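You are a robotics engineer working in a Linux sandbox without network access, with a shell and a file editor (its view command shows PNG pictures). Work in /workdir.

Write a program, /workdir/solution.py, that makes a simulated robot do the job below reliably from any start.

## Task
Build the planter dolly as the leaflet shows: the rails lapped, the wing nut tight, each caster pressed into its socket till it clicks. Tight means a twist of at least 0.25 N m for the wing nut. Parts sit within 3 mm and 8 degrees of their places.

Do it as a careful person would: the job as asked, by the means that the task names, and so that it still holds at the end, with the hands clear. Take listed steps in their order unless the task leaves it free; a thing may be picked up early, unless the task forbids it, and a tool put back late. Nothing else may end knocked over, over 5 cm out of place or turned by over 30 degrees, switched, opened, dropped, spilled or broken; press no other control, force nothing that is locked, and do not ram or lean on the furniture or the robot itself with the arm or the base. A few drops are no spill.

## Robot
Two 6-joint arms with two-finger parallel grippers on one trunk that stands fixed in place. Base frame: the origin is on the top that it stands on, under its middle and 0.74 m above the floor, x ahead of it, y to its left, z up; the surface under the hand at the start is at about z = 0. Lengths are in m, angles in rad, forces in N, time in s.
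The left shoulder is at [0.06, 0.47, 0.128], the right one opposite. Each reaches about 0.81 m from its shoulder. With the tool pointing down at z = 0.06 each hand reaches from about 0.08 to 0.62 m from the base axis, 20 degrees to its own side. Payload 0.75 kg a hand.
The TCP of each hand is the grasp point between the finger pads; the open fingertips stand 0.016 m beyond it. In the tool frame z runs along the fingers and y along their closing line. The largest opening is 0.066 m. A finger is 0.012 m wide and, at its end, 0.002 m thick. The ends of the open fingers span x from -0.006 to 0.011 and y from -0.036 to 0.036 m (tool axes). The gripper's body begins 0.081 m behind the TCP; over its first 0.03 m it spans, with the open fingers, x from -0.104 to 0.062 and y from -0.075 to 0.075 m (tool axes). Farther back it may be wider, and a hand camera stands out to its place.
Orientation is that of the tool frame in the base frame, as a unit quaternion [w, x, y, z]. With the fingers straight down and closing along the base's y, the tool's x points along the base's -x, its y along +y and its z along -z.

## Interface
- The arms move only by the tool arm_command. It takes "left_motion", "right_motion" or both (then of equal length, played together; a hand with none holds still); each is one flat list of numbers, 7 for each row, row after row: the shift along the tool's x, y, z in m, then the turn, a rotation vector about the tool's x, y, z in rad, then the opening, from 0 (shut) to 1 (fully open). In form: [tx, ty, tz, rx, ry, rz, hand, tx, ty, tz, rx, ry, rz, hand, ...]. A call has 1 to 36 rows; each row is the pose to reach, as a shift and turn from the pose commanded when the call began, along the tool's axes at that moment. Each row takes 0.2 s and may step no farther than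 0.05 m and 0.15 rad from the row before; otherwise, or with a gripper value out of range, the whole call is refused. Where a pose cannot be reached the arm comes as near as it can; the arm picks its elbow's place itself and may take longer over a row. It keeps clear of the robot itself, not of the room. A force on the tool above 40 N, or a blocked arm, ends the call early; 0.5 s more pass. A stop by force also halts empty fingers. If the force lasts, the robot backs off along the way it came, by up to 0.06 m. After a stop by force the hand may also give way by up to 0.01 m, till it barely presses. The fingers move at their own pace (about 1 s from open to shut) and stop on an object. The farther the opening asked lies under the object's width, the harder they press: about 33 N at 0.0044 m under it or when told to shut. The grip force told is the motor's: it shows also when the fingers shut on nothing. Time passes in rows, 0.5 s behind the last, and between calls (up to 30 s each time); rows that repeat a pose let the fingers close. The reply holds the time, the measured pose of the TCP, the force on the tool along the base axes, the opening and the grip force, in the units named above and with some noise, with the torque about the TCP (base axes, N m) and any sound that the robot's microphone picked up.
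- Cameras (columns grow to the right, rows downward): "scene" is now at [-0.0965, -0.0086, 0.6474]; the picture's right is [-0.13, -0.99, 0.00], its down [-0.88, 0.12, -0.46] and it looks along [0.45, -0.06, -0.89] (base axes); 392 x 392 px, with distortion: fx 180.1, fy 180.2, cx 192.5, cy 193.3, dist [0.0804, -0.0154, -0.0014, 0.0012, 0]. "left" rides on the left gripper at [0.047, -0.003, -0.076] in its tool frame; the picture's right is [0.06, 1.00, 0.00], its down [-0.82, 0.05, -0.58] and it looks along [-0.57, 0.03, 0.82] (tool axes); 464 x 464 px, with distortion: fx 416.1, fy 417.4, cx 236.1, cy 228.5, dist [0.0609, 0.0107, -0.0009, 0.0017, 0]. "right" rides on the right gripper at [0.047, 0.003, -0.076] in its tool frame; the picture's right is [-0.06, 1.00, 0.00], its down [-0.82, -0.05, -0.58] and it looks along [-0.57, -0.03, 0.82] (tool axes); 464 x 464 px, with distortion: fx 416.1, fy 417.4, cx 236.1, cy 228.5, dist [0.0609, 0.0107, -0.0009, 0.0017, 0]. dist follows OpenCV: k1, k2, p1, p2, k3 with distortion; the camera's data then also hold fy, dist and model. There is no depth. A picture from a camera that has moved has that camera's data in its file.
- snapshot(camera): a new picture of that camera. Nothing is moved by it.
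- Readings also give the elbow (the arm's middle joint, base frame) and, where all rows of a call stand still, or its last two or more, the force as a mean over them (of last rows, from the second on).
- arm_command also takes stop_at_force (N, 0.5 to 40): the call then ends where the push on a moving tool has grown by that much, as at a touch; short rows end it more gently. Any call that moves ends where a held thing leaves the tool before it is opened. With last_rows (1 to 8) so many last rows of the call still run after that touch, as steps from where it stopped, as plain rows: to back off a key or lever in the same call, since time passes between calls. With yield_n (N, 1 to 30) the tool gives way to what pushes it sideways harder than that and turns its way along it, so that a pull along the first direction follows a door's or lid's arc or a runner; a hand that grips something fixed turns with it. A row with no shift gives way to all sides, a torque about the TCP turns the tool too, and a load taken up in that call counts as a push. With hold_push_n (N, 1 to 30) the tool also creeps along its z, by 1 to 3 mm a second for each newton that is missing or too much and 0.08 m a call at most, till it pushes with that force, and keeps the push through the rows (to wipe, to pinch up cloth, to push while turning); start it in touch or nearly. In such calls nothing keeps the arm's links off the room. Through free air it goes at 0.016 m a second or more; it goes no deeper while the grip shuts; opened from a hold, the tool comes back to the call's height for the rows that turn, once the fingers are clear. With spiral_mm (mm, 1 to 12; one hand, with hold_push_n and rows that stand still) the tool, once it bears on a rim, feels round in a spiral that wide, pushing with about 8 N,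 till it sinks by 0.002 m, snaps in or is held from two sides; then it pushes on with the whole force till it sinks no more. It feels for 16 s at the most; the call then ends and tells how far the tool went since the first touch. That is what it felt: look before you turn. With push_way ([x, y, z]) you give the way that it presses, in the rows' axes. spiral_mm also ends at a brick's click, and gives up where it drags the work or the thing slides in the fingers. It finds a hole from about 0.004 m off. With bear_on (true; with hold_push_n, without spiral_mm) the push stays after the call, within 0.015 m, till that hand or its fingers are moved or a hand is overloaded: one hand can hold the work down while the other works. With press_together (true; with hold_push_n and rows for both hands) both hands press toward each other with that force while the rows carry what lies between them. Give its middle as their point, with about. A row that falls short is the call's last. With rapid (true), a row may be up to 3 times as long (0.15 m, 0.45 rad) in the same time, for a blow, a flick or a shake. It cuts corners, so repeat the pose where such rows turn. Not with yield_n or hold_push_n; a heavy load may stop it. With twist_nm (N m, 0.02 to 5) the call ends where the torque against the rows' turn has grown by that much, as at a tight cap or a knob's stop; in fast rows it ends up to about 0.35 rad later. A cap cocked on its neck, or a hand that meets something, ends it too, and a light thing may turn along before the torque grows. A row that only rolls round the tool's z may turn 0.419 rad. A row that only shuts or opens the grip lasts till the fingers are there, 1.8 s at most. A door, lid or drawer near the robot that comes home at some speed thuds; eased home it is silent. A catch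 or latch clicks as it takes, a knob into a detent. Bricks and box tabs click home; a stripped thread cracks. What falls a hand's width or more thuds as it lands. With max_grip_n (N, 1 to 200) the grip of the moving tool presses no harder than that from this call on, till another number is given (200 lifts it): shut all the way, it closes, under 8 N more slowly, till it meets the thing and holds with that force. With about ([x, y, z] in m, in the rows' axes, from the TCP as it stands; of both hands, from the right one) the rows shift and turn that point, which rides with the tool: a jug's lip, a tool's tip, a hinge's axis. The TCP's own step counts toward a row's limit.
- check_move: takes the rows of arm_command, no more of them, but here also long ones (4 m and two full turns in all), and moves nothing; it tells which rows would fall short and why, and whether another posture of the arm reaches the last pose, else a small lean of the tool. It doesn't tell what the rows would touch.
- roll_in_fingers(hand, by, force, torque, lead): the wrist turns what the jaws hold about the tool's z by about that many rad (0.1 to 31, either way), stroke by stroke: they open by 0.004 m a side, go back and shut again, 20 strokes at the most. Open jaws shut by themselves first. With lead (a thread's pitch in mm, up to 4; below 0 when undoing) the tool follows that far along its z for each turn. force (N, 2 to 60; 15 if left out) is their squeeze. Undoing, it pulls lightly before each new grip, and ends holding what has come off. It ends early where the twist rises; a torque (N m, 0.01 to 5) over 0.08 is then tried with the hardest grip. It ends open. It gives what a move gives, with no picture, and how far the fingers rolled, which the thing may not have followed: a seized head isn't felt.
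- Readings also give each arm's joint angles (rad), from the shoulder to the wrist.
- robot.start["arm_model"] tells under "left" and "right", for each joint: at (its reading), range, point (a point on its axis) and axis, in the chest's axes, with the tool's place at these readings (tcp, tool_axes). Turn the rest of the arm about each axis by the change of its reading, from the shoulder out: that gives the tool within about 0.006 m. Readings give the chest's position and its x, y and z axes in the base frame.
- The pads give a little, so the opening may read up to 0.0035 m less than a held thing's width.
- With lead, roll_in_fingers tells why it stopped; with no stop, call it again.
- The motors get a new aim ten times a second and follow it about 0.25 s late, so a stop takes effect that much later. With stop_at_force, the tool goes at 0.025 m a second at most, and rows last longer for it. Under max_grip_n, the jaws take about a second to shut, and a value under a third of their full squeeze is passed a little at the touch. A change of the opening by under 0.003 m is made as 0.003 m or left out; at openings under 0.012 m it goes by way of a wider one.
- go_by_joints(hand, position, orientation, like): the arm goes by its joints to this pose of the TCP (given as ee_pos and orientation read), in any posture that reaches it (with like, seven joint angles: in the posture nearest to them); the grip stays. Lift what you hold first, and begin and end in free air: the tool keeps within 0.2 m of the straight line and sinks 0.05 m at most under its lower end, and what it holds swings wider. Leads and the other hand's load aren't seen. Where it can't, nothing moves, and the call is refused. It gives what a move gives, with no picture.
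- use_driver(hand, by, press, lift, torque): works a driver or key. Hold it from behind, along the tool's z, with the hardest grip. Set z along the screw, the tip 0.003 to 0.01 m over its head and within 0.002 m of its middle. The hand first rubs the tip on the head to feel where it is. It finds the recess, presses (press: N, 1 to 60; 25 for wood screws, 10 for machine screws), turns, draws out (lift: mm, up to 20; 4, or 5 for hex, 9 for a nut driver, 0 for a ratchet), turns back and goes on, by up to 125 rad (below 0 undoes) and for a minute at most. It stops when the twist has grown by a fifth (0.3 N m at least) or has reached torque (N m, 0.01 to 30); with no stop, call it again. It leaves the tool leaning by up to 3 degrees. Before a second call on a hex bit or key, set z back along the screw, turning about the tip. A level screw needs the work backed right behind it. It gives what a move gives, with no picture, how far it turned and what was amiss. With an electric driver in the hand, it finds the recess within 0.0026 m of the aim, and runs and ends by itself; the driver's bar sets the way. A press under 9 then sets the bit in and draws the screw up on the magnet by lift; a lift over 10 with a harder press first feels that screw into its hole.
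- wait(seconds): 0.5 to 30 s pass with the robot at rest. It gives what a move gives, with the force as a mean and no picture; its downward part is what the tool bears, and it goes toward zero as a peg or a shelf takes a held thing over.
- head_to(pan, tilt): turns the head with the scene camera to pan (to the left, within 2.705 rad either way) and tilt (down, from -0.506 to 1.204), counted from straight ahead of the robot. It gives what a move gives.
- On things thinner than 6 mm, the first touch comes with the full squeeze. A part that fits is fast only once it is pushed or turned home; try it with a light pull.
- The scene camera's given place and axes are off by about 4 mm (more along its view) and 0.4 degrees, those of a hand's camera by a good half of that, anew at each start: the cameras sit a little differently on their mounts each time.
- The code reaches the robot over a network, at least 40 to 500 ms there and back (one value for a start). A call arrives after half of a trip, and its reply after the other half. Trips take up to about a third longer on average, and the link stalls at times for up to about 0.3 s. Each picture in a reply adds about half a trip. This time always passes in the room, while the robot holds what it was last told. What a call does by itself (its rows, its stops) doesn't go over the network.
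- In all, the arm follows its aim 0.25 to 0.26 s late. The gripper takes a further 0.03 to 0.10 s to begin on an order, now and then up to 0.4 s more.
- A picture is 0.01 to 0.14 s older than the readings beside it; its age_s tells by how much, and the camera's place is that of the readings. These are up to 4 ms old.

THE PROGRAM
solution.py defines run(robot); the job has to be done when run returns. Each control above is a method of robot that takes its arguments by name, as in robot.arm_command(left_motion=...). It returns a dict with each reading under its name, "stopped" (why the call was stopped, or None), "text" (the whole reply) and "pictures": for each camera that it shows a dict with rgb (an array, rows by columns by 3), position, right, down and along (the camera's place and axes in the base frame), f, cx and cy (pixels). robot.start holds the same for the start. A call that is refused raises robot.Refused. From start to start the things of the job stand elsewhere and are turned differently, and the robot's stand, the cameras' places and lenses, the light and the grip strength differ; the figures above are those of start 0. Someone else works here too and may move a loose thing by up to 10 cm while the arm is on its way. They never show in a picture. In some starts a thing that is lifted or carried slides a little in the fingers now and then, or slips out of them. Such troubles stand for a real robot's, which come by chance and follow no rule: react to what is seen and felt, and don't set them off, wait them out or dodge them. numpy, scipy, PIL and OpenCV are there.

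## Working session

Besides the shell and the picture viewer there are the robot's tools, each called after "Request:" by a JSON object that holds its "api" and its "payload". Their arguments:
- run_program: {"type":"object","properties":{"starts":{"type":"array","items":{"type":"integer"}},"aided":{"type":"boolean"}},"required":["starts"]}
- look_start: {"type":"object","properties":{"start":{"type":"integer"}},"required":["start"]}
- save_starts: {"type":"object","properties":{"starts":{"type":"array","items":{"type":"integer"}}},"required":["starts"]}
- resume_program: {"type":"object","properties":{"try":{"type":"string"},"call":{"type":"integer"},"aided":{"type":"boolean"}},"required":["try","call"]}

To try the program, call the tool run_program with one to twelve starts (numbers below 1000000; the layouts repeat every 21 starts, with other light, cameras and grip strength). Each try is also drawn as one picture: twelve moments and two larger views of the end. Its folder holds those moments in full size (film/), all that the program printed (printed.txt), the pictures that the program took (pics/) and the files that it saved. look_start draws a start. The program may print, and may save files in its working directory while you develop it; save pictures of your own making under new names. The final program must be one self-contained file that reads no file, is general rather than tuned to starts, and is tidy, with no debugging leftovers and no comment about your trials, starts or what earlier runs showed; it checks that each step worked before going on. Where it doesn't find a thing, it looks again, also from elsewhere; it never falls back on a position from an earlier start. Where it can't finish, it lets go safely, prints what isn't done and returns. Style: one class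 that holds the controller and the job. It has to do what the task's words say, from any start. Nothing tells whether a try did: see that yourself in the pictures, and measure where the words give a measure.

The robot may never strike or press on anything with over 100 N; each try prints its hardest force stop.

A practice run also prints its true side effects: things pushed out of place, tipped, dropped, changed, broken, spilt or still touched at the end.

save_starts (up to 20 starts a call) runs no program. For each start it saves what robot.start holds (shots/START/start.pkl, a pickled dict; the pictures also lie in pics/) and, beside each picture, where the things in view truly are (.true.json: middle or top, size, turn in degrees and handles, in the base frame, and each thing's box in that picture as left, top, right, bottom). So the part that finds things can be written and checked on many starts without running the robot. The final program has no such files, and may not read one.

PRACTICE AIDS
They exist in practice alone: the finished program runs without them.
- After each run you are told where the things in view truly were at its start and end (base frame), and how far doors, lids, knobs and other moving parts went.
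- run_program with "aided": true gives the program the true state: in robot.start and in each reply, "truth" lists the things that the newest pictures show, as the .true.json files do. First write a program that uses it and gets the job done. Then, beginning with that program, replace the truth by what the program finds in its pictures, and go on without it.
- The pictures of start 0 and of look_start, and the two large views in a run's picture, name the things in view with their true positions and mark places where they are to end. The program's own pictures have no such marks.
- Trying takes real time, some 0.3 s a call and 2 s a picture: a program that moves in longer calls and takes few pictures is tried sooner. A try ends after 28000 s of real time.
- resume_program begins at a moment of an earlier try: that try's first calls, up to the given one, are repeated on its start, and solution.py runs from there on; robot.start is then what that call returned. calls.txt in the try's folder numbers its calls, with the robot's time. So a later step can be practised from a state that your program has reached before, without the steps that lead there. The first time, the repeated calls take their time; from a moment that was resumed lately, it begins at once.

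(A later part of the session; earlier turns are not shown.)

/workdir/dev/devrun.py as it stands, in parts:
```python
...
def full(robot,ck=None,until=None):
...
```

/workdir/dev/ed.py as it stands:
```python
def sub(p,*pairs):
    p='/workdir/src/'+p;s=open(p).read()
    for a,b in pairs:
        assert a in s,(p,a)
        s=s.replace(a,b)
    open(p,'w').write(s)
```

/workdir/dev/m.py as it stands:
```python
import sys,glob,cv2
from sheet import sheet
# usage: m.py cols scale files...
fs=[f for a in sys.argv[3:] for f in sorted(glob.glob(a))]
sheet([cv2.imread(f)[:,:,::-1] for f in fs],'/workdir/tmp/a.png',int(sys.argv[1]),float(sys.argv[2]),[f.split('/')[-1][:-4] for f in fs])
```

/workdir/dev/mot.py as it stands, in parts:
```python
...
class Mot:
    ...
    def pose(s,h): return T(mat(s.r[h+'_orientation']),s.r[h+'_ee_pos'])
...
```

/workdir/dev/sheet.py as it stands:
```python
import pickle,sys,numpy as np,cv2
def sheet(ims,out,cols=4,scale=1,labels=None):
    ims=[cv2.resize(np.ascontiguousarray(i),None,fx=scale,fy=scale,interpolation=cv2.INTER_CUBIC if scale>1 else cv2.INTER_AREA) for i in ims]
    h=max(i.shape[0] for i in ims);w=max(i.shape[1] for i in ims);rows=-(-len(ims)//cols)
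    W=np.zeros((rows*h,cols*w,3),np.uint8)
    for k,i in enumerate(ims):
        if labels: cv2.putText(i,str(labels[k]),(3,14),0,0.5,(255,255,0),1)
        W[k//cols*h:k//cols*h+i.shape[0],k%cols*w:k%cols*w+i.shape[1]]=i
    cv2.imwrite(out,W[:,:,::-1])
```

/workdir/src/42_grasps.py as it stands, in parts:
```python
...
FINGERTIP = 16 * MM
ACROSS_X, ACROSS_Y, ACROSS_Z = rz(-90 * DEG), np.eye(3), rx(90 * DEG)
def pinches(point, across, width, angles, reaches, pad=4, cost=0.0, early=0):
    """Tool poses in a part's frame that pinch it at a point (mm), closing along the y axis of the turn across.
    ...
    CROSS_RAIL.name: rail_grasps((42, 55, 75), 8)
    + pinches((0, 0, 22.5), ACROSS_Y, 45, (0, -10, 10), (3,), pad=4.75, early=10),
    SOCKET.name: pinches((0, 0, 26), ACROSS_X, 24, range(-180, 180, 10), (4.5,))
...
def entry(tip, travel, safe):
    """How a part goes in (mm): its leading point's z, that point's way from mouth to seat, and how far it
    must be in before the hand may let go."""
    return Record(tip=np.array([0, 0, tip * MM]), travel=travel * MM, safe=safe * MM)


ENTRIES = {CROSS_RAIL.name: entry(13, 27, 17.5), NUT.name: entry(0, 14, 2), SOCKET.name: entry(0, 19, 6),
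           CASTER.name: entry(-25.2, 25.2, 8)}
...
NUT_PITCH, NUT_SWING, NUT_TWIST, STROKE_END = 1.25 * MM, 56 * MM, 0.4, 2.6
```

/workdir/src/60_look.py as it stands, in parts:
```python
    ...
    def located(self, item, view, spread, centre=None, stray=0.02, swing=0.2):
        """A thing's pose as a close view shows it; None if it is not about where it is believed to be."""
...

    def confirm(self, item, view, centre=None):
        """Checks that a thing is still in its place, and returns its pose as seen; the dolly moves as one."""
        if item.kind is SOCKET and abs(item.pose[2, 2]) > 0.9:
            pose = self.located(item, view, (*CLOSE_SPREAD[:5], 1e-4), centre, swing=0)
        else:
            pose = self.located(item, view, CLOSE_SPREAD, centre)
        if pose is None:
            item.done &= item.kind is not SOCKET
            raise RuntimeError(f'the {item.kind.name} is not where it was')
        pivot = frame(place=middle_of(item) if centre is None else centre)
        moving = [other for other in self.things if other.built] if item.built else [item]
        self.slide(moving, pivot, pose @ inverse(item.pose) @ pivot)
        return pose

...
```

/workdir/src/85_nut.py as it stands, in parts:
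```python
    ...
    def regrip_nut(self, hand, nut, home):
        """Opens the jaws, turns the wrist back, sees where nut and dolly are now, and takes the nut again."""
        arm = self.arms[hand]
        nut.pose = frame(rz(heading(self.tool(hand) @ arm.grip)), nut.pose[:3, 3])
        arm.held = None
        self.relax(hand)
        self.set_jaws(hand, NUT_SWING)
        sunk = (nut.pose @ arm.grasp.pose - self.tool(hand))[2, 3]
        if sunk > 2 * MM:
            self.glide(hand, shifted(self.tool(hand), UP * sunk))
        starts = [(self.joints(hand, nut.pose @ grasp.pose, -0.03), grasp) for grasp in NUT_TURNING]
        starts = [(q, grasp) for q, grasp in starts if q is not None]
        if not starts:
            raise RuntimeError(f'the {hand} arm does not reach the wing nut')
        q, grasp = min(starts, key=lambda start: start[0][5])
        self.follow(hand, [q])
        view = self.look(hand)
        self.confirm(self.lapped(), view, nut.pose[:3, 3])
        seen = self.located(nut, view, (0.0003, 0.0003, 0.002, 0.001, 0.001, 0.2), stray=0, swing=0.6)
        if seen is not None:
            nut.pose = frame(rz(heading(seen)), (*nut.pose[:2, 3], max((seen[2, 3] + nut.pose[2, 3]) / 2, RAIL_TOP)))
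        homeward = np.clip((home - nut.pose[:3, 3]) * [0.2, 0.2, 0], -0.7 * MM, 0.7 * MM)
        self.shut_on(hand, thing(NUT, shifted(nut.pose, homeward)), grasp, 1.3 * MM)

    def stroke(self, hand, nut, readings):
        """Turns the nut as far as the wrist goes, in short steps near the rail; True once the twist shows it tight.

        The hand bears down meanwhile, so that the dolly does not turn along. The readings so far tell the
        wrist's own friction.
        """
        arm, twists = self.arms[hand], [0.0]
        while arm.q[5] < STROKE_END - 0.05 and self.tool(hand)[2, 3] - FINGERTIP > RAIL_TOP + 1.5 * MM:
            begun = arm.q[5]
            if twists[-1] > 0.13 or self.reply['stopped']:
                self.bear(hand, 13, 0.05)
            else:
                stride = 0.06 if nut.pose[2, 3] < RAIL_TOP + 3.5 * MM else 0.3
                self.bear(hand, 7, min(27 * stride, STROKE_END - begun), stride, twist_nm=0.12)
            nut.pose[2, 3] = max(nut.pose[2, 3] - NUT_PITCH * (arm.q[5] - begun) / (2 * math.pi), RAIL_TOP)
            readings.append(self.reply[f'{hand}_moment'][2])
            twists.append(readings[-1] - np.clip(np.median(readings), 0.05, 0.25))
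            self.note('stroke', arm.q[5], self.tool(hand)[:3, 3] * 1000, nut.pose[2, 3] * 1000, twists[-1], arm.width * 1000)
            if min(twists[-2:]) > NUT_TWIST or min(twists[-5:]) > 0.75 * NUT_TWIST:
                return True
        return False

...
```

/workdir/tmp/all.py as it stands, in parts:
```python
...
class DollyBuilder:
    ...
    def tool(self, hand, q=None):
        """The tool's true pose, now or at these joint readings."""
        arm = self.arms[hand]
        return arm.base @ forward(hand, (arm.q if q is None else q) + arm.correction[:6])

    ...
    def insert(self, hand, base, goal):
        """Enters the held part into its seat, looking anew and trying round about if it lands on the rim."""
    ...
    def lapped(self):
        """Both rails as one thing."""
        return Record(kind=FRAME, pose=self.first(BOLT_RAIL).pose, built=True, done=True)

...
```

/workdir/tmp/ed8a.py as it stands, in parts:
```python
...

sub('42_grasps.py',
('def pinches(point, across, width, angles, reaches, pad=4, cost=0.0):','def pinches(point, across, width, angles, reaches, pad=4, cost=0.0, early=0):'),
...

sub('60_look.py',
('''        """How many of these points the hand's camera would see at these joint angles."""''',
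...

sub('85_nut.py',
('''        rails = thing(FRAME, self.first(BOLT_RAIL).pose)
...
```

Request:
{"api": "run_program", "payload": {"starts": [3,4,7,9], "aided": true}}

```text
start 3: the program ran to its end; ended at 714 s after 326 calls; force stops 0; side effects: none; picture: runs/038_start3/film.png
truly, at the start (base frame, m): bolt rail middle [0.409, -0.06, 0.02], turned 94.0 degrees; cross rail middle [0.438, 0.341, 0.013], turned -63.0 degrees; caster socket middle [0.238, 0.112, 0.016], turned -60.0 degrees; caster socket middle [0.179, 0.005, 0.016], turned 16.0 degrees; caster socket middle [0.2, 0.346, 0.016], turned 47.0 degrees; caster socket middle [0.495, 0.081, 0.016], turned -178.0 degrees; wing nut middle [0.094, 0.211, 0.009], turned 108.0 degrees; stem caster middle [0.232, -0.332, 0.013], turned 143.0 degrees; stem caster middle [0.158, -0.34, 0.013], turned -120.0 degrees; stem caster middle [0.271, -0.047, 0.013], turned -61.0 degrees; stem caster middle [0.319, -0.365, 0.013], turned 56.0 degrees; caster block middle [0.32, -0.255, 0.018], turned -90.0 degrees; caster block middle [0.215, -0.215, 0.018], turned -90.0 degrees; socket block middle [0.28, 0.325, 0.013], turned -90.0 degrees; leaflet middle [0.669, -0.086, 0.133], turned -92.0 degrees
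truly, at the end (base frame, m): bolt rail middle [0.259, 0.011, 0.02], turned 103.0 degrees; cross rail middle [0.259, 0.011, 0.013], turned -167.0 degrees; caster socket middle [0.413, 0.011, 0.016], turned -128.0 degrees; caster socket middle [0.264, 0.146, 0.016], turned -77.0 degrees; caster socket middle [0.2, 0.346, 0.016], turned 47.0 degrees; caster socket middle [0.495, 0.081, 0.016], turned -178.0 degrees; wing nut middle [0.259, 0.011, 0.038], turned -99.0 degrees; stem caster middle [0.232, -0.332, 0.013], turned 143.0 degrees; stem caster middle [0.158, -0.34, 0.013], turned -120.0 degrees; stem caster middle [0.104, -0.152, 0.013], turned -90.0 degrees; stem caster middle [0.319, -0.365, 0.013], turned 56.0 degrees; socket block middle [0.28, 0.325, 0.013], turned -90.0 degrees; caster block middle [0.32, -0.255, 0.018], turned -90.0 degrees
Setback: the lapped rails is not where it was
Not fitted: 4 x socket, 4 x caster
#326 END t=714 cpu=71

start 4: the program ran to its end; ended at 1191 s after 576 calls; force stops 0; side effects: none; picture: runs/038_start4/film.png
truly, at the start (base frame, m): bolt rail middle [0.49, -0.135, 0.02], turned 97.0 degrees; cross rail middle [0.161, 0.137, 0.013], turned -67.0 degrees; caster socket middle [0.384, 0.141, 0.016], turned 161.0 degrees; caster socket middle [0.395, -0.045, 0.016], turned -77.0 degrees; caster socket middle [0.175, -0.067, 0.016], turned 106.0 degrees; caster socket middle [0.538, 0.075, 0.016], turned 67.0 degrees; wing nut middle [0.266, -0.181, 0.009], turned 92.0 degrees; stem caster middle [0.097, -0.267, 0.013], turned 112.0 degrees; stem caster middle [0.394, -0.199, 0.013], turned -18.0 degrees; stem caster middle [0.326, -0.308, 0.013], turned 98.0 degrees; stem caster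 middle [0.303, -0.084, 0.013], turned -131.0 degrees; socket block middle [0.28, 0.125, 0.013], turned -90.0 degrees; caster block middle [0.215, -0.415, 0.018], turned -90.0 degrees; caster block middle [0.32, -0.455, 0.018], turned -90.0 degrees; leaflet middle [0.687, -0.193, 0.133], turned -87.0 degrees
truly, at the end (base frame, m): bolt rail middle [0.224, -0.078, 0.02], turned -156.0 degrees; cross rail middle [0.225, -0.078, 0.013], turned 114.0 degrees; caster socket middle [0.384, 0.141, 0.016], turned 161.0 degrees; caster socket middle [0.395, -0.045, 0.016], turned -77.0 degrees; caster socket middle [0.192, -0.208, 0.016], turned 93.0 degrees; caster socket middle [0.538, 0.075, 0.016], turned 67.0 degrees; wing nut middle [0.224, -0.078, 0.038], turned 72.0 degrees; stem caster middle [0.097, -0.267, 0.013], turned 112.0 degrees; stem caster middle [0.394, -0.199, 0.013], turned -18.0 degrees; stem caster middle [0.326, -0.308, 0.013], turned 98.0 degrees; stem caster middle [0.46, -0.388, 0.013], turned 0.0 degrees; caster block middle [0.32, -0.455, 0.018], turned -90.0 degrees; caster block middle [0.215, -0.415, 0.018], turned -90.0 degrees
Setback: the cross rail is not where it was
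Setback: the cross rail does not go in
Not fitted: 4 x socket, 4 x caster
#576 END t=1191 cpu=107

start 7: the program ran to its end; ended at 621 s after 276 calls; force stops 0; side effects: none; picture: runs/038_start7/film.png
truly, at the start (base frame, m): bolt rail middle [0.415, -0.117, 0.02], turned -3.0 degrees; cross rail middle [0.118, 0.092, 0.013], turned 92.0 degrees; caster socket middle [0.204, 0.229, 0.016], turned 77.0 degrees; caster socket middle [0.23, 0.299, 0.016], turned -156.0 degrees; caster socket middle [0.451, -0.032, 0.016], turned -67.0 degrees; caster socket middle [0.296, -0.175, 0.016], turned -1.0 degrees; wing nut middle [0.208, -0.153, 0.009], turned -102.0 degrees; stem caster middle [0.231, -0.269, 0.013], turned -148.0 degrees; stem caster middle [0.468, -0.239, 0.013], turned -155.0 degrees; stem caster middle [0.091, -0.136, 0.013], turned 99.0 degrees; stem caster middle [0.309, -0.342, 0.013], turned -113.0 degrees; socket block middle [0.28, 0.125, 0.013], turned -90.0 degrees; caster block middle [0.298, -0.434, 0.018], turned -101.0 degrees; caster block middle [0.215, -0.415, 0.018], turned -90.0 degrees; leaflet middle [0.693, -0.149, 0.133], turned -92.0 degrees
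truly, at the end (base frame, m): bolt rail middle [0.318, -0.078, 0.02], turned -28.0 degrees; cross rail middle [0.318, -0.078, 0.013], turned 62.0 degrees; caster socket middle [0.204, 0.229, 0.016], turned 77.0 degrees; caster socket middle [0.23, 0.299, 0.016], turned -156.0 degrees; caster socket middle [0.451, -0.032, 0.016], turned -67.0 degrees; caster socket middle [0.374, -0.208, 0.016], turned -15.0 degrees; wing nut middle [0.318, -0.078, 0.038], turned -141.0 degrees; stem caster middle [0.231, -0.269, 0.013], turned -148.0 degrees; stem caster middle [0.468, -0.239, 0.013], turned -155.0 degrees; stem caster middle [0.091, -0.136, 0.013], turned 99.0 degrees; stem caster middle [0.309, -0.342, 0.013], turned -113.0 degrees; caster block middle [0.298, -0.434, 0.018], turned -101.0 degrees; caster block middle [0.215, -0.415, 0.018], turned -90.0 degrees
Not fitted: 4 x socket, 4 x caster
#276 END t=621 cpu=52

start 9: the program ran to its end; ended at 780 s after 376 calls; force stops 0; side effects: none; picture: runs/038_start9/film.png
truly, at the start (base frame, m): bolt rail middle [0.368, -0.007, 0.02], turned -89.0 degrees; cross rail middle [0.2, 0.295, 0.013], turned -90.0 degrees; caster socket middle [0.423, 0.402, 0.016], turned -160.0 degrees; caster socket middle [0.445, 0.174, 0.016], turned -70.0 degrees; caster socket middle [0.334, 0.253, 0.016], turned -153.0 degrees; caster socket middle [0.097, 0.274, 0.016], turned -75.0 degrees; wing nut middle [0.456, 0.109, 0.009], turned 94.0 degrees; stem caster middle [0.175, 0.072, 0.013], turned 129.0 degrees; stem caster middle [0.48, -0.101, 0.013], turned 86.0 degrees; stem caster middle [0.212, -0.064, 0.013], turned -112.0 degrees; stem caster middle [0.238, -0.366, 0.013], turned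 -99.0 degrees; caster block middle [0.32, -0.255, 0.018], turned -90.0 degrees; caster block middle [0.215, -0.215, 0.018], turned -90.0 degrees; socket block middle [0.28, 0.325, 0.013], turned -90.0 degrees; leaflet middle [0.688, 0.128, 0.133], turned -92.0 degrees
truly, at the end (base frame, m): bolt rail middle [0.236, -0.003, 0.02], turned -137.0 degrees; cross rail middle [0.236, -0.003, 0.013], turned -46.0 degrees; caster socket middle [0.423, 0.402, 0.016], turned -160.0 degrees; caster socket middle [0.445, 0.174, 0.016], turned -70.0 degrees; caster socket middle [0.334, 0.253, 0.016], turned -153.0 degrees; caster socket middle [0.097, 0.274, 0.016], turned -75.0 degrees; wing nut middle [0.236, -0.003, 0.038], turned 85.0 degrees; stem caster middle [0.099, -0.184, 0.013], turned -90.0 degrees; stem caster middle [0.48, -0.101, 0.013], turned 86.0 degrees; stem caster middle [0.459, -0.245, 0.013], turned -150.0 degrees; stem caster middle [0.238, -0.366, 0.013], turned -99.0 degrees; socket block middle [0.28, 0.325, 0.013], turned -90.0 degrees; caster block middle [0.32, -0.255, 0.018], turned -90.0 degrees
Setback: the caster is not where it was
Not fitted: 4 x socket, 4 x caster
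#376 END t=780 cpu=84
```

```bash
cd /workdir; grep -v settle runs/038_start4/detail.txt | sed -n '/cross rail/,$p' | cut -c1-170 | head -150
```

```text
#116 sighted cross rail score 0.18/0.15 seen 229 0.057 [[ 3.6 -3.2  0.1] mm [-0.  -0.  -0.3] deg]
#164 survey [('lea', [689, -194, 133]), ('bol', [219, -80, 20]), ('cro', [87, 199, 13]), ('cas', [318, -456, 19]), ('cas', [213, -415, 17]), ('soc', [280, 125, 14]), ('so
#164 CK  t=367
#167 sighted cross rail score 0.82/0.74 seen 223 0.998 [[ 0.7 -0.3 -0.1] mm [ 0.  0. -0.] deg]
#175 shut left [[1.2 0.8 2.5] mm [-0.3  1.   0.5] deg] 44.500
#177 held cross rail score 0.69/0.61 seen 224 [[ 0.5 -0.2  0.4] mm [-0.2 -0.3  0. ] deg]
#177 sighted bolt rail score 0.68/0.66 seen 196 0.945 [[ 1.1  0.1 -0. ] mm [-0.  0. -0.] deg]
#185 feed [ 0.23 -0.54  0.81] [-0.2  1.8  0.7] 0
#186 feed [-0.09 -0.34 -2.28] [-2.7  7.2 -0.6] 0
#187 feed [ 0.1   0.08 -6.08] [-2.1 10.5 -1.6] 0
#188 feed [ 0.21 -0.34 -9.47] [ 0.6 -0.3  0.2] 0
#189 feed [  0.09  -0.06 -13.07] [ 1.9 -2.9  0.7] 0
#190 feed [  0.19  -0.62 -13.97] [-0.5 -0.7  0.6] 2.097
#191 feed [  0.18  -0.61 -16.07] [ 1.6 -1.7  1.2] 2.998
#192 feed [  0.18  -0.76 -16.27] [ 2.  -4.2 11.1] 5.796
#193 insert cross rail 0 0 16.271 -0.039
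#195 held cross rail score 0.67/0.61 seen 224 [[ 0. -0.  0.] mm [ 0.1 -0.  -0. ] deg]
#195 sighted bolt rail score 0.67/0.65 seen 191 0.953 [[-0.3  0.1 -0.3] mm [0.  0.  0.1] deg]
#200 feed [0.76 0.35 0.79] [-3.4 11.7 -1.9] 0
#201 feed [0.46 0.05 0.79] [ 0.4  1.6 -0.1] 0.698
#202 feed [ 0.69 -0.36 -0.59] [-0.9  4.2  0.2] 2.315
#203 feed [ 0.49  0.03 -1.45] [-1.8 10.6  2.7] 4.461
#204 feed [ 0.39 -0.05 -1.55] [-3.  11.3  2.5] 7.361
#205 feed [ 0.39 -0.15 -1.55] [-2.8  6.2  6.2] 10.360
#206 feed [ 0.28 -0.08 -1.65] [-3.5 14.4  5.9] 13.262
#207 feed [ 0.28 -0.2  -1.65] [-4.4 14.4  9.8] 16.261
#208 insert cross rail 0 0 1.648 -0.251
#210 held cross rail score 0.68/0.64 seen 224 [[-0. -0.  0.] mm [0.1 0.2 0. ] deg]
#210 sighted bolt rail score 0.65/0.64 seen 181 0.952 [[ 0.2  0.2 -0. ] mm [-0.  0.  0.] deg]
#218 feed [-0.55 -0.59  1.61] [-4.3 11.1 -2.5] 0
#219 feed [0.02 0.5  0.21] [ 2.9 -9.3  0. ] 0
#220 feed [ 0.82 -0.81  0.81] [-1.2  5.8 -0.9] 3.594
#221 feed [-0.87  1.23 -3.48] [  4.4 -14.8  -1. ] 0
#222 feed [ 0.32 -1.19 -5.08] [-4.7 13.8 -2.8] 1.391
#223 feed [ 0.66 -0.9  -7.51] [ 0.3 -0.5  1.7] 0
#224 feed [  1.11  -0.55 -13.01] [-3.6  9.1 -0.5] 0
#225 feed [  1.77  -1.43 -14.53] [-0.7 -2.   1.2] 1.478
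#226 feed [  1.86  -1.02 -16.43] [ 2.3 -8.7 10.2] 2.582
#227 feed [  2.06  -1.54 -16.33] [-1.1 -0.5 11.5] 5.677
#228 insert cross rail 0 0 16.334 -0.032
#230 held cross rail score 0.70/0.59 seen 224 [[ 0. -0.  0.] mm [-0.1 -0.   0. ] deg]
#230 sighted bolt rail score 0.67/0.63 seen 177 0.957 [[ 2.6 -1.3 -0. ] mm [-0.   0.  -0.2] deg]
#238 feed [-1.76  1.07 -0.59] [ 3.  -5.8 -0.4] 0
#239 feed [-0.16  0.26 -0.69] [-4.6 11.  -2. ] 0.599
#240 feed [ 0.36 -0.52 -3.98] [-4.  11.3 -1.5] 0
#241 feed [ 0.56 -0.38 -4.77] [-0.7  2.5  0.4] 2.202
#242 feed [ 0.34  0.26 -9.87] [-4.2 11.8 -3.1] 0
#243 feed [  0.23   0.19 -12.76] [-1.2  1.4  0.9] 0
#244 feed [  0.42  -0.08 -15.86] [ 1.1 -0.6  1.3] 0
#245 feed [  0.42  -0.61 -16.27] [ 2.6 -6.9  8.8] 2.597
#246 insert cross rail 1 0 16.266 -0.019
#248 held cross rail score 0.67/0.61 seen 224 [[ 0.1  0.  -0.1] mm [-0.  0.  0.] deg]
#248 sighted bolt rail score 0.66/0.63 seen 177 0.950 [[-0.3  0.4  0. ] mm [0.  0.  0.7] deg]
#254 feed [-0.7  -0.15  2.85] [-3.3 10.5 -2.2] 1.173
#255 feed [-0.4  -0.74  1.04] [ 0.7 -2.7  1.7] 2.370
#256 feed [0.36 1.45 0.34] [-2.2  4.6 -2.6] 0
#257 feed [-1.03  0.77 -4.28] [-4.2 15.7 -2.2] 0
#258 feed [-1.22  0.89 -7.27] [ 1.5 -2.2  1.9] 0
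#259 feed [-1.22  0.88 -8.27] [-0.1  1.2  1.4] 2.000
#260 feed [ -0.83   0.73 -11.27] [0.6 1.3 1.2] 0
#261 feed [ -0.84  -0.13 -13.98] [ 1.1 -1.8  6.6] 0
#262 feed [ -0.64  -1.04 -13.98] [0.4 3.8 8.3] 2.994
#263 insert cross rail -1 0 13.982 0.024
#265 held cross rail score 0.68/0.61 seen 224 [[-0.  -0.   0.1] mm [ 0.1 -0.2  0. ] deg]
#265 sighted bolt rail score 0.66/0.63 seen 186 0.958 [[-0.5  0.4 -0. ] mm [-0.   0.  -0.6] deg]
#271 feed [-0.11  1.66 -0.89] [-4.8 12.7 -3.4] 0
#272 feed [-0.11  1.38 -1.09] [-4.1 13.7 -3.2] 0.499
#273 feed [ 0.58 -0.39 -1.3 ] [-4.4 14.5 -2.2] 0.991
#274 feed [ 0.68 -0.39 -1.4 ] [ 1.  -3.2  5.8] 3.892
#275 feed [ 0.26  1.04 -7.88] [-3.3 10.2 -1.3] 0
#276 feed [  0.25   1.17 -10.18] [ 0.7 -3.4  1.5] 0
#277 feed [  0.65   0.78 -12.08] [0.  0.5 1.6] 1.096
#278 feed [  0.62   0.4  -14.19] [ 0.2 -2.9  2.3] 0
#279 feed [  0.62   0.38 -16.49] [ 1.9 -4.6  6.9] 0
#280 feed [  0.78  -0.25 -16.51] [-0.1 -2.6  8.3] 2.977
#281 insert cross rail 0 1 16.514 -0.043
#283 held cross rail score 0.70/0.61 seen 224 [[ 0. -0. -0.] mm [-0.1  0.   0. ] deg]
#283 sighted bolt rail score 0.66/0.62 seen 188 0.957 [[-0.  -0.5 -0.3] mm [-0.   0.  -0.3] deg]
#291 feed [-0.96  0.97 -6.2 ] [ 0.8 -4.1  0.6] 0
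#292 feed [-0.97  1.08 -8.3 ] [ 0.9 -3.1  1.3] 0.902
#293 feed [ -0.88   0.85 -10.7 ] [-0.4 -0.5  2.2] 0
#294 feed [ -0.49   0.22 -13.3 ] [ 0.6 -1.8  0.9] 0
#295 feed [ -0.79   1.06 -16.1 ] [ 1.3 -6.6  8.7] 0
#296 feed [ -0.82   0.66 -16.11] [ 0.  -1.8  9.2] 2.983
#297 insert cross rail 0 -1 16.113 -0.293
#299 held cross rail score 0.67/0.60 seen 224 [[-0.  0. -0.] mm [-0.  0.  0.] deg]
#299 sighted bolt rail score 0.66/0.64 seen 191 0.953 [[ 0.1  0.5 -0.1] mm [-0.   0.  -0.2] deg]
#305 feed [0.14 0.04 0.23] [-3.1 11.1 -2. ] 0
#306 feed [ 0.05  0.46 -2.35] [-4.8 12.9 -1.8] 0
#307 feed [ 0.42 -0.68 -7.45] [-4.8 14.7 -3.6] 0
#308 feed [ 0.61 -0.48 -9.75] [ 1.6 -2.6  1.5] 0
#309 feed [  0.5    0.16 -13.34] [ 0.  -0.8  5. ] 0
#310 feed [  0.71  -0.32 -14.05] [-0.5 -1.4  1.8] 2.296
#311 feed [  0.7   -0.61 -15.75] [-0.6 -1.9  2.6] 3.595
#312 feed [  0.7   -0.63 -15.95] [-0.1  0.5  8.4] 6.395
#313 insert cross rail 0 0 15.950 -0.062
#315 held cross rail score 0.78/0.73 seen 223 [[ 0.1  0.1 -0.2] mm [-0.  0.  0.] deg]
#319 down left [[-0.3 -0.5 -0.2] mm [-0.2 -0.1  0. ] deg]
#369 survey [('lea', [689, -194, 133]), ('bol', [220, -76, 20]), ('cro', [99, 180, 13]), ('cas', [318, -456, 19]), ('cas', [212, -415, 18]), ('soc', [280, 125, 14]), ('so
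#369 CK  t=717
#372 sighted cross rail score 0.80/0.64 seen 226 0.998 [[ 0.5 -0.9 -0.1] mm [ 0.  -0.  -0.1] deg]
#377 shut left [[0.8 0.1 0.3] mm [0.2 0.5 0.3] deg] 44.800
#379 held cross rail score 0.70/0.62 seen 224 [[ 0.7 -0.2  0.4] mm [-0.4  0.2  0.1] deg]
#379 sighted bolt rail score 0.68/0.65 seen 155 0.960 [[1.3 0.3 0.2] mm [-0.  0.  0.] deg]
#387 feed [ 0.72 -1.37  6.34] [-3.8 12.9 -2.8] 6.384
#388 feed [0.21 0.27 2.45] [ 1.2 -3.8  1.2] 0
#389 feed [ 0.3  -0.16  1.95] [-3.4  8.2 -1.3] 2.500
#390 feed [ 0.49 -0.41  0.25] [0.  1.4 0.1] 3.801
#391 feed [ 0.17  1.39 -4.33] [-5.1 12.1 -2.9] 0
#392 feed [ 0.3   1.3  -7.34] [-2.2  6.4  0.2] 0
#393 feed [ 0.8  -0.27 -7.55] [ 0.3 -1.6  2.1] 2.789
#394 feed [  1.     0.42 -10.85] [ 1.  -2.2  1.6] 0
#395 feed [  0.86  -0.01 -13.86] [ 0.6 -1.9  2.2] 0
#396 feed [  0.95  -0.41 -14.06] [ 0.5 -3.8 10.4] 2.799
#397 insert cross rail 0 0 14.057 0.184
#399 held cross rail score 0.68/0.62 seen 224 [[-0.  0.  0.] mm [ 0.1 -0.1  0. ] deg]
#399 sighted bolt rail score 0.68/0.65 seen 197 0.946 [[ 1.2 -1.7 -0. ] mm [ 0.   0.  -0.3] deg]
#405 feed [-0.47 -0.14  4.96] [0.2 0.2 0. ] 2.998
#406 feed [-0.57  0.24  3.37] [-4.5 12.  -2. ] 4.402
#407 feed [-0.39 -0.1   0.57] [-2.2  6.4 -1.4] 0
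#408 feed [-0.31  0.13 -2.62] [-3.3  8.7 -1.4] 0
#409 feed [-0.01 -0.48 -5.71] [-3.8 13.9 -2.9] 0
#410 feed [-0.02 -1.01 -7.82] [ 0.1 -1.6  1.5] 0
#411 feed [  0.17  -1.27 -10.71] [ 1.6 -1.3  1.9] 0
#412 feed [  0.06  -0.77 -14.41] [ 0.7 -1.8  1.8] 0
#413 feed [  0.05  -0.66 -16.41] [ 0.8 -1.6  1.3] 1.002
#414 feed [  0.14  -0.88 -18.11] [ 1.5 -6.7 11.6] 2.302
#415 feed [  0.24  -1.15 -18.11] [ 0.5 -6.  12.5] 5.299
#416 insert cross rail 0 0 18.110 -0.038
#418 CK  t=814
#421 sighted lapped rails score 0.71/0.69 seen 311 0.990 [[ 0.2 -1.2  0.7] mm [ 1.1  0.7 -0.1] deg]
#426 feed [ 0.25 -0.64 14.77] [-1.6 -1.6  3.3] 2.108
#427 feed [-0.38 -0.19 10.78] [-0.5 -2.9  2.2] 0
#428 feed [-0.11  0.02  6.31] [-2.  -4.8  1.7] 0
#429 feed [-0.86 -0.29  2.27] [-4.  -6.4  0.6] 0
#430 feed [-0.17 -0.25  1.  ] [-4.7 -9.1  2.4] 1.734
#431 feed [-0.09 -0.04  0.99] [-4.1 -6.2  4.4] 3.727
#432 feed [0.2  0.44 1.13] [ -5.7 -11.3   7. ] 5.856
#433 feed [0.2  0.54 1.03] [-0.7 -5.  12.3] 7.884
#435 press 7 [-0.56 -1.35  1.01] [-0.6 -0.4 10. ] False False
#436 CK  t=845
#438 sighted wing nut score 0.55/0.51 seen 133 0.864 [[ 0.3 -0.9  0. ] mm [ 0.   0.  -0.1] deg]
#442 shut right [[1. 1. 0.] mm [-0.1  0.2  0. ] deg] 39.800
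#444 held wing nut score 0.54/0.48 seen 168 [[ 1.3 -0.1  0.2] mm [-0.6  0.6 -0.6] deg]
#447 down right [[ 0.  -0.9  0.6] mm [-0.1 -0.1  0. ] deg]
#451 sighted wing nut score 0.58/0.52 seen 142 0.977 [[-0.2  0.1  0.1] mm [ 0.   0.  -0.5] deg]
#458 shut right [[ 0.2 -0.5  0.6] mm [0.2 0.1 0.4] deg] 16.800
#460 held wing nut score 0.56/0.50 seen 147 [[ 0.2 -0.  -0.5] mm [-0.2 -1.1 -0.2] deg]
#460 sighted bolt rail score 0.68/0.63 seen 105 0.935 [[ 0.5 -0.6 -0.4] mm [0. 0. 0.] deg]
#466 feed [-0.2  -0.87 -0.57] [-0.6 -1.3  2.3] 0
```

```bash
cd /workdir; for s in 3 7; do echo == $s; grep -v -e settle -e feed runs/038_start$s/detail.txt | sed -n '/insert cross rail/,$p' | cut -c1-150 | awk '/insert|stroke|press|survey|CK/ || /sighted/'; done
```

```text
== 3
#104 insert cross rail 0 0 19.772 0.572
#106 CK  t=220
#108 sighted lapped rails score 0.65/0.62 seen 331 0.989 [[ 0.3  0.8 -0.2] mm [ 1.2  0.6 -0.8] deg]
#119 press 7 [-1.47  3.01  1.49] [0.  1.8 9.7] False False
#120 CK  t=236
#122 sighted wing nut score 0.52/0.49 seen 141 0.651 [[ 0.1  2.9 -0.4] mm [0.  0.  0.5] deg]
#138 sighted wing nut score 0.57/0.55 seen 132 0.978 [[-0.3  1.6  0. ] mm [-0.   0.  -0.3] deg]
#146 sighted bolt rail score 0.58/0.50 seen 90 0.958 [[-1.2  0.4  0.1] mm [-0.   0.  -0.6] deg]
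#156 insert wing nut 0 0 5.180 0.137
#156 CK  t=288
#157 stroke 2.591 [256.36   1.39  54.06] 34.524 0.020 17.000
#162 sighted lapped rails score 0.53/0.33 seen 376 0.998 [[-1.2  1.5  1. ] mm [-0.  -0.  -0.2] deg]
#162 sighted wing nut score 0.51/0.47 seen 196 0.996 [[0.2 0.3 0.2] mm [-0.   0.   0.9] deg]
#165 stroke 2.587 [255.65   2.53  56.15] 33.995 0.010 16.700
#169 sighted lapped rails score 0.56/0.43 seen 387 1.000 [[0.  0.6 0.9] mm [-0.  -0.  -0.2] deg]
#169 sighted wing nut score 0.52/0.46 seen 181 0.995 [[-0.1  0.  -0.4] mm [-0.  -0.   0.5] deg]
#174 stroke 2.577 [255.54   3.54  53.83] 33.169 -0.010 16.700
#178 sighted lapped rails score 0.59/0.44 seen 398 1.000 [[-0.4  0.8  0.7] mm [-0.  -0.  -0.2] deg]
#178 sighted wing nut score 0.51/0.43 seen 185 0.995 [[ 0.1  0.5 -0.2] mm [-0.  -0.   0.8] deg]
#183 stroke 2.581 [255.22   3.7   53.19] 32.423 0.000 16.700
#187 sighted lapped rails score 0.48/0.41 seen 388 1.000 [[-0.2 -0.1  0.7] mm [-0.  -0.   0.3] deg]
#187 sighted wing nut score 0.52/0.47 seen 190 0.996 [[0.2 0.5 0. ] mm [-0.  -0.   0.3] deg]
#191 stroke 2.584 [253.45   3.05  56.86] 31.796 -0.010 16.700
#195 sighted lapped rails score 0.56/0.40 seen 370 0.999 [[-1.4  0.2  1. ] mm [-0.1 -0.  -0.1] deg]
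#195 sighted wing nut score 0.54/0.48 seen 187 0.994 [[-0.2 -0.1  0.2] mm [-0.  -0.   0.3] deg]
#198 stroke 2.587 [253.35   2.86  53.86] 31.272 0.020 16.700
#202 sighted lapped rails score 0.56/0.39 seen 374 0.999 [[-0.1 -0.6  0.9] mm [-0.1 -0.   0.2] deg]
#202 sighted wing nut score 0.54/0.47 seen 186 0.996 [[-0.2 -0.  -0.1] mm [-0.  -0.   0.2] deg]
#205 stroke 2.587 [253.47   2.98  53.62] 30.584 -0.030 16.700
#209 sighted lapped rails score 0.59/0.33 seen 372 0.998 [[-1.   0.7  1.2] mm [-0.1 -0.   0.1] deg]
#209 sighted wing nut score 0.53/0.47 seen 188 0.994 [[ 0.   0.3 -0.2] mm [-0.   0.   0.3] deg]
#211 stroke 2.588 [251.52   4.22  53.12] 29.864 0.010 16.700
#215 sighted lapped rails score 0.57/0.33 seen 389 0.998 [[ 0.7 -0.4  1.2] mm [-0.1 -0.1 -0.3] deg]
#215 sighted wing nut score 0.55/0.49 seen 185 0.994 [[ 0.2  0.4 -0.5] mm [-0. -0.  1.] deg]
#217 stroke 2.586 [253.31   3.86  51.16] 28.974 0.010 16.700
#221 sighted lapped rails score 0.52/0.27 seen 390 0.999 [[ 0.2 -0.1  0.9] mm [-0.1 -0.  -0.2] deg]
#221 sighted wing nut score 0.54/0.48 seen 186 0.995 [[ 0.1  0.6 -0.2] mm [-0.  -0.   0.1] deg]
#225 stroke 1.037 [251.63  -0.05  52.03] 28.571 0.070 16.700
#226 stroke 2.606 [251.19   3.3   48.67] 28.259 -0.040 16.400
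#231 sighted lapped rails score 0.62/0.53 seen 394 0.991 [[-0.7 -0.6  1.2] mm [-0.1 -0.1 -0. ] deg]
#231 sighted wing nut score 0.55/0.52 seen 187 0.994 [[-0.1 -0.1  0.4] mm [-0.   0.  16.7] deg]
#233 stroke 1.077 [253.     3.28  51.44] 28.143 0.000 16.400
#234 stroke 2.596 [252.99   3.77  50.85] 27.841 0.010 16.400
#238 sighted lapped rails score 0.60/0.37 seen 249 1.000 [[0.7 0.2 0.5] mm [ 0.  -0.   0.1] deg]
#238 sighted wing nut score 0.52/0.46 seen 187 0.994 [[-0.   0.2  0.4] mm [-0.  -0.  -1.7] deg]
#241 stroke 0.774 [252.91   1.58  50.55] 27.711 0.030 16.700
#242 stroke 2.392 [251.66   3.98  49.94] 27.389 0.000 16.700
#243 stroke 2.597 [251.87   4.28  49.84] 27.349 0.030 16.700
#247 sighted lapped rails score 0.53/0.42 seen 393 1.000 [[-0.4  0.4  0.8] mm [-0.  -0.  -0.5] deg]
#247 sighted wing nut score 0.52/0.47 seen 188 0.996 [[0.2 0.5 0.1] mm [-0.  -0.   0.8] deg]
#249 stroke 1.092 [252.28   3.86  47.17] 27.087 0.010 16.700
#250 stroke 2.157 [252.47   5.76  46.15] 26.875 -0.250 16.400
#251 stroke 2.176 [252.37   5.93  45.9 ] 26.871 0.120 16.400
#252 stroke 2.568 [252.86   6.4   45.82] 26.793 0.570 16.400
#257 sighted lapped rails score 0.04/0.02 seen 321 0.854 [[ 4.8 -6.4 -0.1] mm [  0.    0.  -11.8] deg]
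#305 survey [('bol', [256, 6, 20]), ('cro', [255, 5, 13]), ('win', [255, 6, 38]), ('lea', [671, -87, 133]), ('soc', [280, 323, 14]), ('cas', [212, -21
#305 CK  t=645
#308 sighted wing nut score 0.29/0.20 seen 133 0.990 [[-2.6 -0.6  0. ] mm [-0.  -0.  10.9] deg]
#316 stroke 1.243 [254.39   5.03  49.47] 26.479 0.600 16.400
#317 stroke 1.271 [254.31   5.16  49.47] 26.474 0.950 16.700
#324 CK  t=706
== 7
#106 insert cross rail 0 0 19.213 0.119
#108 CK  t=218
#110 sighted lapped rails score 0.73/0.65 seen 189 0.991 [[-0.7  0.6  0.3] mm [ 0.2 -0.1 -0. ] deg]
#121 press 7 [-0.01  0.18  0.87] [ 4.7  9.4 18. ] False False
#122 CK  t=237
#124 sighted wing nut score 0.52/0.49 seen 134 0.878 [[-0.4 -0.4 -0.2] mm [-0.  -0.  -0.1] deg]
#141 sighted wing nut score 0.49/0.46 seen 145 0.992 [[ 0.2 -0.4  0.1] mm [-0.  -0.   0.7] deg]
#149 sighted bolt rail score 0.65/0.57 seen 132 0.979 [[-1.2  0.4  0.1] mm [ 0.  -0.  -0.1] deg]
#161 insert wing nut 0 0 6.552 0.075
#161 CK  t=297
#162 stroke 1.266 [319.55 -70.38  55.18] 33.241 -0.170 17.200
#163 stroke 1.299 [319.35 -70.28  53.67] 33.235 -0.030 17.200
#164 stroke 2.594 [318.54 -70.78  53.07] 32.977 0.030 16.800
#169 sighted lapped rails score 0.66/0.63 seen 261 0.999 [[-0.4 -1.   0.9] mm [ 0.1 -0.  -0.3] deg]
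#169 sighted wing nut score 0.58/0.49 seen 215 0.985 [[0.  0.5 0.9] mm [ 0.  -0.   2.7] deg]
#173 stroke 2.581 [318.55 -70.72  54.83] 32.823 0.020 16.800
#177 sighted lapped rails score 0.71/0.69 seen 318 0.999 [[-0.1  0.2  0.4] mm [ 0.  -0.   0.1] deg]
#177 sighted wing nut score 0.61/0.53 seen 199 0.983 [[ 0.3  0.2 -0.2] mm [ 0.  -0.   0.5] deg]
#182 stroke 2.585 [317.07 -71.81  51.45] 32.081 0.000 16.800
#187 sighted lapped rails score 0.56/0.50 seen 330 0.999 [[-0.6 -1.   0.4] mm [ 0.1 -0.  -0. ] deg]
#187 sighted wing nut score 0.58/0.48 seen 211 0.986 [[-0.5  0.3  0.2] mm [ 0.  -0.   0.3] deg]
#190 stroke 2.588 [316.67 -72.73  51.78] 31.572 -0.030 16.800
#194 sighted lapped rails score 0.60/0.58 seen 344 0.997 [[-1.1 -1.7  0.2] mm [ 0.  -0.  -0.3] deg]
#194 sighted wing nut score 0.58/0.49 seen 207 0.989 [[-0.4 -0.1 -0.3] mm [ 0.  -0.   0.7] deg]
#198 stroke 2.586 [316.05 -73.43  50.97] 30.795 0.020 16.800
#203 sighted lapped rails score 0.58/0.57 seen 334 0.997 [[-0.5 -0.1 -0.1] mm [ 0.   0.  -0.1] deg]
#203 sighted wing nut score 0.57/0.47 seen 205 0.986 [[-0.3 -0.5 -1. ] mm [-0.   0.   1.3] deg]
#206 stroke 2.588 [315.89 -76.43  53.32] 29.675 -0.060 16.800
#210 sighted lapped rails score 0.60/0.57 seen 304 0.998 [[-1.  -1.2  0. ] mm [ 0.  -0.  -0.2] deg]
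#210 sighted wing nut score 0.59/0.49 seen 212 0.983 [[-0.4 -0.4  0.3] mm [ 0.  -0.   1.5] deg]
#212 stroke 2.578 [315.14 -77.42  48.99] 29.199 -0.020 16.800
#217 sighted lapped rails score 0.60/0.57 seen 314 0.995 [[-0.1 -0.2  0.2] mm [ 0.   0.  -0.1] deg]
#217 sighted wing nut score 0.58/0.48 seen 205 0.961 [[-0.2 -0.3 -0.5] mm [0.  0.  2.1] deg]
#221 stroke 1.020 [316.92 -75.71  50.34] 28.636 0.030 16.800
#222 stroke 2.601 [316.   -76.81  48.55] 28.322 0.010 16.200
#226 sighted lapped rails score 0.62/0.60 seen 298 0.988 [[ 0.6  0.1 -0. ] mm [ 0.   0.  -0.1] deg]
#226 sighted wing nut score 0.59/0.50 seen 214 0.953 [[-0.1 -0.4  0.1] mm [ 0.   0.  13.2] deg]
#228 stroke 1.039 [316.2  -76.71  49.23] 28.061 0.000 16.200
#229 stroke 1.167 [316.3  -76.91  49.43] 28.035 -0.170 16.200
#230 stroke 1.202 [316.2  -77.01  49.03] 28.028 -0.050 16.200
#231 stroke 2.596 [315.1  -78.01  48.54] 27.751 -0.020 16.200
#235 sighted lapped rails score 0.52/0.51 seen 243 0.993 [[-0.9 -0.6 -0.2] mm [ 0.  -0.  -0.3] deg]
#235 sighted wing nut score 0.55/0.47 seen 214 0.959 [[-0.1 -0.4 -0.1] mm [-0.   0.   3.7] deg]
#239 stroke 0.837 [317.32 -76.99  50.43] 27.361 0.000 16.800
#240 stroke 2.462 [315.76 -78.8   48.49] 27.037 -0.030 16.200
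#241 stroke 2.595 [315.57 -78.89  48.29] 27.011 -0.010 16.200
#245 sighted lapped rails score 0.63/0.60 seen 279 0.991 [[ 0.5 -1.6  0.4] mm [ 0. -0. -0.] deg]
#245 sighted wing nut score 0.59/0.50 seen 214 0.964 [[ 0.1 -0.1  0.5] mm [ 0. -0. 12.] deg]
#247 stroke 1.005 [316.02 -77.8   47.67] 26.943 -0.050 16.200
#248 stroke 2.602 [314.24 -79.81  47.28] 26.625 0.030 16.200
#252 sighted lapped rails score 0.54/0.48 seen 255 0.993 [[-1.4 -1.   0.1] mm [ 0.   0.  -0.5] deg]
#252 sighted wing nut score 0.58/0.50 seen 210 0.977 [[0.2 0.1 0.3] mm [ 0. -0.  5.] deg]
#254 stroke 0.866 [316.21 -78.7   48.34] 26.452 -0.040 16.200
#255 stroke 2.480 [314.83 -80.7   47.78] 26.131 0.050 16.200
#256 stroke 2.602 [314.63 -80.8   47.78] 26.107 0.000 16.200
#260 sighted lapped rails score 0.59/0.57 seen 272 0.992 [[ 0.7 -0.1  0.1] mm [ 0.  -0.   0.2] deg]
#260 sighted wing nut score 0.57/0.48 seen 192 0.989 [[-0.4 -0.3 -0.4] mm [-0.   0.  11.3] deg]
#266 stroke 0.963 [317.06 -79.89  46.32] 26.000 0.420 16.800
#267 stroke 0.992 [317.15 -79.89  46.22] 26.000 0.670 16.500
#274 CK  t=612
```

```bash
cd /workdir/dev; python3 - <<'EOF'
from ed import sub
sub('42_grasps.py',('pinches((0, 0, 22.5), ACROSS_Y, 45, (0, -10, 10), (3,), pad=4.75, early=10)','pinches((0, 0, 23.2), ACROSS_Y, 45, (0, -10, 10), (3,), pad=4.75, early=10)'),
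('entry(13, 27, 17.5)','entry(13, 27, 15.8)'))
sub('85_nut.py',
('''        arm, twists = self.arms[hand], [0.0]
        while arm.q[5] < STROKE_END - 0.05 and self.tool(hand)[2, 3] - FINGERTIP > RAIL_TOP + 1.5 * MM:
            begun = arm.q[5]
            if twists[-1] > 0.13 or self.reply['stopped']:
''','''        arm, twists, wary = self.arms[hand], [0.0], 0
        while arm.q[5] < STROKE_END + (0.2 if wary else -0.05) and self.tool(hand)[2, 3] - FINGERTIP > RAIL_TOP + 1.5 * MM:
            begun = arm.q[5]
            if wary:
'''),
('''            if min(twists[-2:]) > NUT_TWIST''','''            wary = 2 if self.reply['stopped'] or twists[-1] > 0.13 else max(wary - 1, 0)
            if min(twists[-2:]) > NUT_TWIST'''),
('self.confirm(self.lapped(), view, nut.pose[:3, 3])','self.confirm(self.lapped(), view, nut.pose[:3, 3], 0.5)'),
('Turns the nut as far as the wrist goes, in short steps near the rail;','Turns the nut as far as the wrist goes, in short steps where it bites;'))
sub('60_look.py',('def confirm(self, item, view, centre=None):','def confirm(self, item, view, centre=None, swing=0.2):'),
('pose = self.located(item, view, CLOSE_SPREAD, centre)','pose = self.located(item, view, CLOSE_SPREAD, centre, swing=swing)'))
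EOF
cd /workdir; python3 dev/sb.py 4 038_start9 | cut -c1-200; cat > solution.py <<'EOF'
import sys; sys.path.insert(0,'/workdir/dev')
from devrun import *
def run(robot): full(robot)
EOF
grep -v -e settle -e feed runs/038_start9/detail.txt | grep -e insert -e stroke -e press | cut -c1-120 | tail -22
```

```text
===== 038_start9
-- Setback: the caster is not where it was
   #47 survey [('lea', [694, 127, 132]), ('cro', [201, 294, 13]), ('bol', [369, -9, 20]), ('soc', [281, 324, 13]), ('cas', [321, -257, 18]), ('cas', [216
   #49 sighted caster score 0.02/0.01 seen 323 0.368 [[ 17.1 -20.    0. ] mm [ 0.   0.  -8.9] deg]
#244 insert wing nut 0 0 -1.612 0.007
#255 insert wing nut 0 0 -1.769 -0.058
#266 insert wing nut 0 0 -0.244 0.009
#280 insert wing nut 1 0 4.732 0.053
#281 stroke 2.587 [238.91  -1.89  56.16] 34.844 -0.060 16.700
#289 stroke 2.587 [240.52  -3.97  55.47] 33.839 -0.010 16.700
#296 stroke 2.582 [241.42  -3.47  55.27] 33.088 -0.020 16.700
#302 stroke 2.589 [239.61  -4.78  56.6 ] 32.495 0.030 16.700
#309 stroke 2.593 [240.18  -5.15  53.46] 31.818 -0.020 16.700
#316 stroke 2.589 [238.93  -4.97  53.77] 31.200 0.020 16.700
#322 stroke 2.585 [237.81  -5.07  53.47] 30.591 -0.020 16.700
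#328 stroke 2.587 [237.8   -5.46  54.16] 29.913 -0.010 16.700
#334 stroke 2.587 [238.26  -5.48  50.47] 29.338 0.010 16.700
#341 stroke 1.053 [239.26  -5.16  52.26] 29.010 -0.020 16.700
#342 stroke 2.598 [239.26  -5.26  51.96] 28.703 -0.030 16.700
#350 stroke 1.064 [239.44  -4.21  51.57] 28.354 0.000 16.700
#351 stroke 2.597 [239.28  -4.78  51.15] 28.049 0.030 16.700
#357 stroke 1.064 [237.54  -6.65  50.17] 27.713 -0.020 16.700
#358 stroke 2.600 [237.46  -4.57  49.75] 27.407 -0.020 16.700
#364 stroke 1.038 [237.08  -5.5   47.9 ] 27.141 0.390 16.400
#365 stroke 1.081 [236.98  -5.4   48.  ] 27.132 0.500 16.400
#366 stroke 1.130 [236.89  -5.3   47.9 ] 27.123 0.590 16.400
```

```bash
cd /workdir; sed -n '/^#23[0-9] /,/^#281 /p' runs/038_start9/detail.txt | cut -c1-150; ls runs/038_start9/v2[3-7]*.jpg; python3 dev/m.py 3 0.6 runs/038_start9/v23[0-9]_*.jpg runs/038_start9/v24[0-9]_*.jpg runs/038_start9/v26[0-9]_*.jpg
```

```text
#230 settle [ 0.24 -0.01 -0.12]
#231 shut left [[-1.1  0.7 -1.4] mm [-0.2 -0.4 -0.1] deg] 16.700
#233 held wing nut score 0.55/0.50 seen 153 [[ 2.  -0.2 -1.7] mm [-0.  -0.9 -0.3] deg]
#233 sighted bolt rail score 0.58/0.49 seen 108 0.938 [[-0.6 -4.1  0. ] mm [-0.   0.   0.2] deg]
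#237 settle [-0.32  1.18 -0.46]
#238 settle [-0.77  1.13 -2.23]
#239 settle [-0.74 -1.37 -0.1 ]
#240 settle [ 0.63 -0.14 -0.89]
#241 feed [-0.03 -0.34  1.61] [-0.8  1.3  5.7] 1.498
#242 feed [-0.03 -0.44  1.61] [-1.6  6.2  5.9] 4.498
#243 feed [-0.04 -0.52  1.61] [-0.8  3.2  9.3] 7.503
#244 insert wing nut 0 0 -1.612 0.007
#246 held wing nut score 0.54/0.48 seen 153 [[-0.  0. -0.] mm [-0.1  0.  -0.1] deg]
#246 sighted bolt rail score 0.67/0.63 seen 97 0.928 [[-0.6  0.2 -0.1] mm [-0.  0. -0.] deg]
#250 settle [-0.23  0.39 -1.17]
#251 settle [-0.17 -0.42  0.47]
#252 feed [-0.32 -0.54  1.66] [ 1.3 -1.   6.9] 0
#253 feed [-0.32 -0.64  1.76] [-3.3  7.9  5.2] 3.101
#254 feed [-0.26 -0.6   1.77] [-1.1  3.  11. ] 6.110
#255 insert wing nut 0 0 -1.769 -0.058
#257 held wing nut score 0.55/0.51 seen 153 [[-0.  -0.   0.1] mm [-0.1  0.   0.1] deg]
#257 sighted bolt rail score 0.69/0.62 seen 91 0.936 [[0.2 0.2 0. ] mm [-0.  0.  0.] deg]
#261 feed [-0.68  1.9   1.96] [-4.3  8.8 -0.3] 0
#262 feed [0.12 0.21 0.73] [-4.  14.  -0.8] 0
#263 feed [0.29 0.07 0.75] [-4.8 14.8  3.2] 3.015
#264 feed [ 0.7  -0.33  0.65] [-5.3 15.1  5.5] 5.917
#265 feed [ 0.92 -0.35  0.24] [-2.6  7.7  8.8] 8.514
#266 insert wing nut 0 0 -0.244 0.009
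#268 held wing nut score 0.54/0.47 seen 151 [[0. 0. 0.] mm [ 0.1  1.3 -0.3] deg]
#268 sighted bolt rail score 0.70/0.66 seen 97 0.915 [[-0.5 -0.2  0.1] mm [-0.  0.  0.] deg]
#272 settle [-0.08  1.25 -0.29]
#273 settle [ 0.55 -0.66 -0.08]
#274 settle [ 0.61 -0.42  0.83]
#275 settle [ 0.65 -0.34  0.9 ]
#276 feed [ 0.52 -0.05  2.02] [-0.9  3.3  1.7] 0
#277 feed [ 0.37  0.57 -1.35] [-2.6  6.5  0.3] 0
#278 feed [ 0.45  0.44 -4.23] [-3.  12.5 -1.2] 0
#279 feed [ 0.47  0.04 -4.73] [ 0.5 -1.7  9.5] 2.502
#280 insert wing nut 1 0 4.732 0.053
#280 CK  t=521
#281 stroke 2.587 [238.91  -1.89  56.16] 34.844 -0.060 16.700
runs/038_start9/v233_held.jpg
runs/038_start9/v233_sighted.jpg
runs/038_start9/v246_held.jpg
runs/038_start9/v246_sighted.jpg
runs/038_start9/v257_held.jpg
runs/038_start9/v257_sighted.jpg
runs/038_start9/v268_held.jpg
runs/038_start9/v268_sighted.jpg
```

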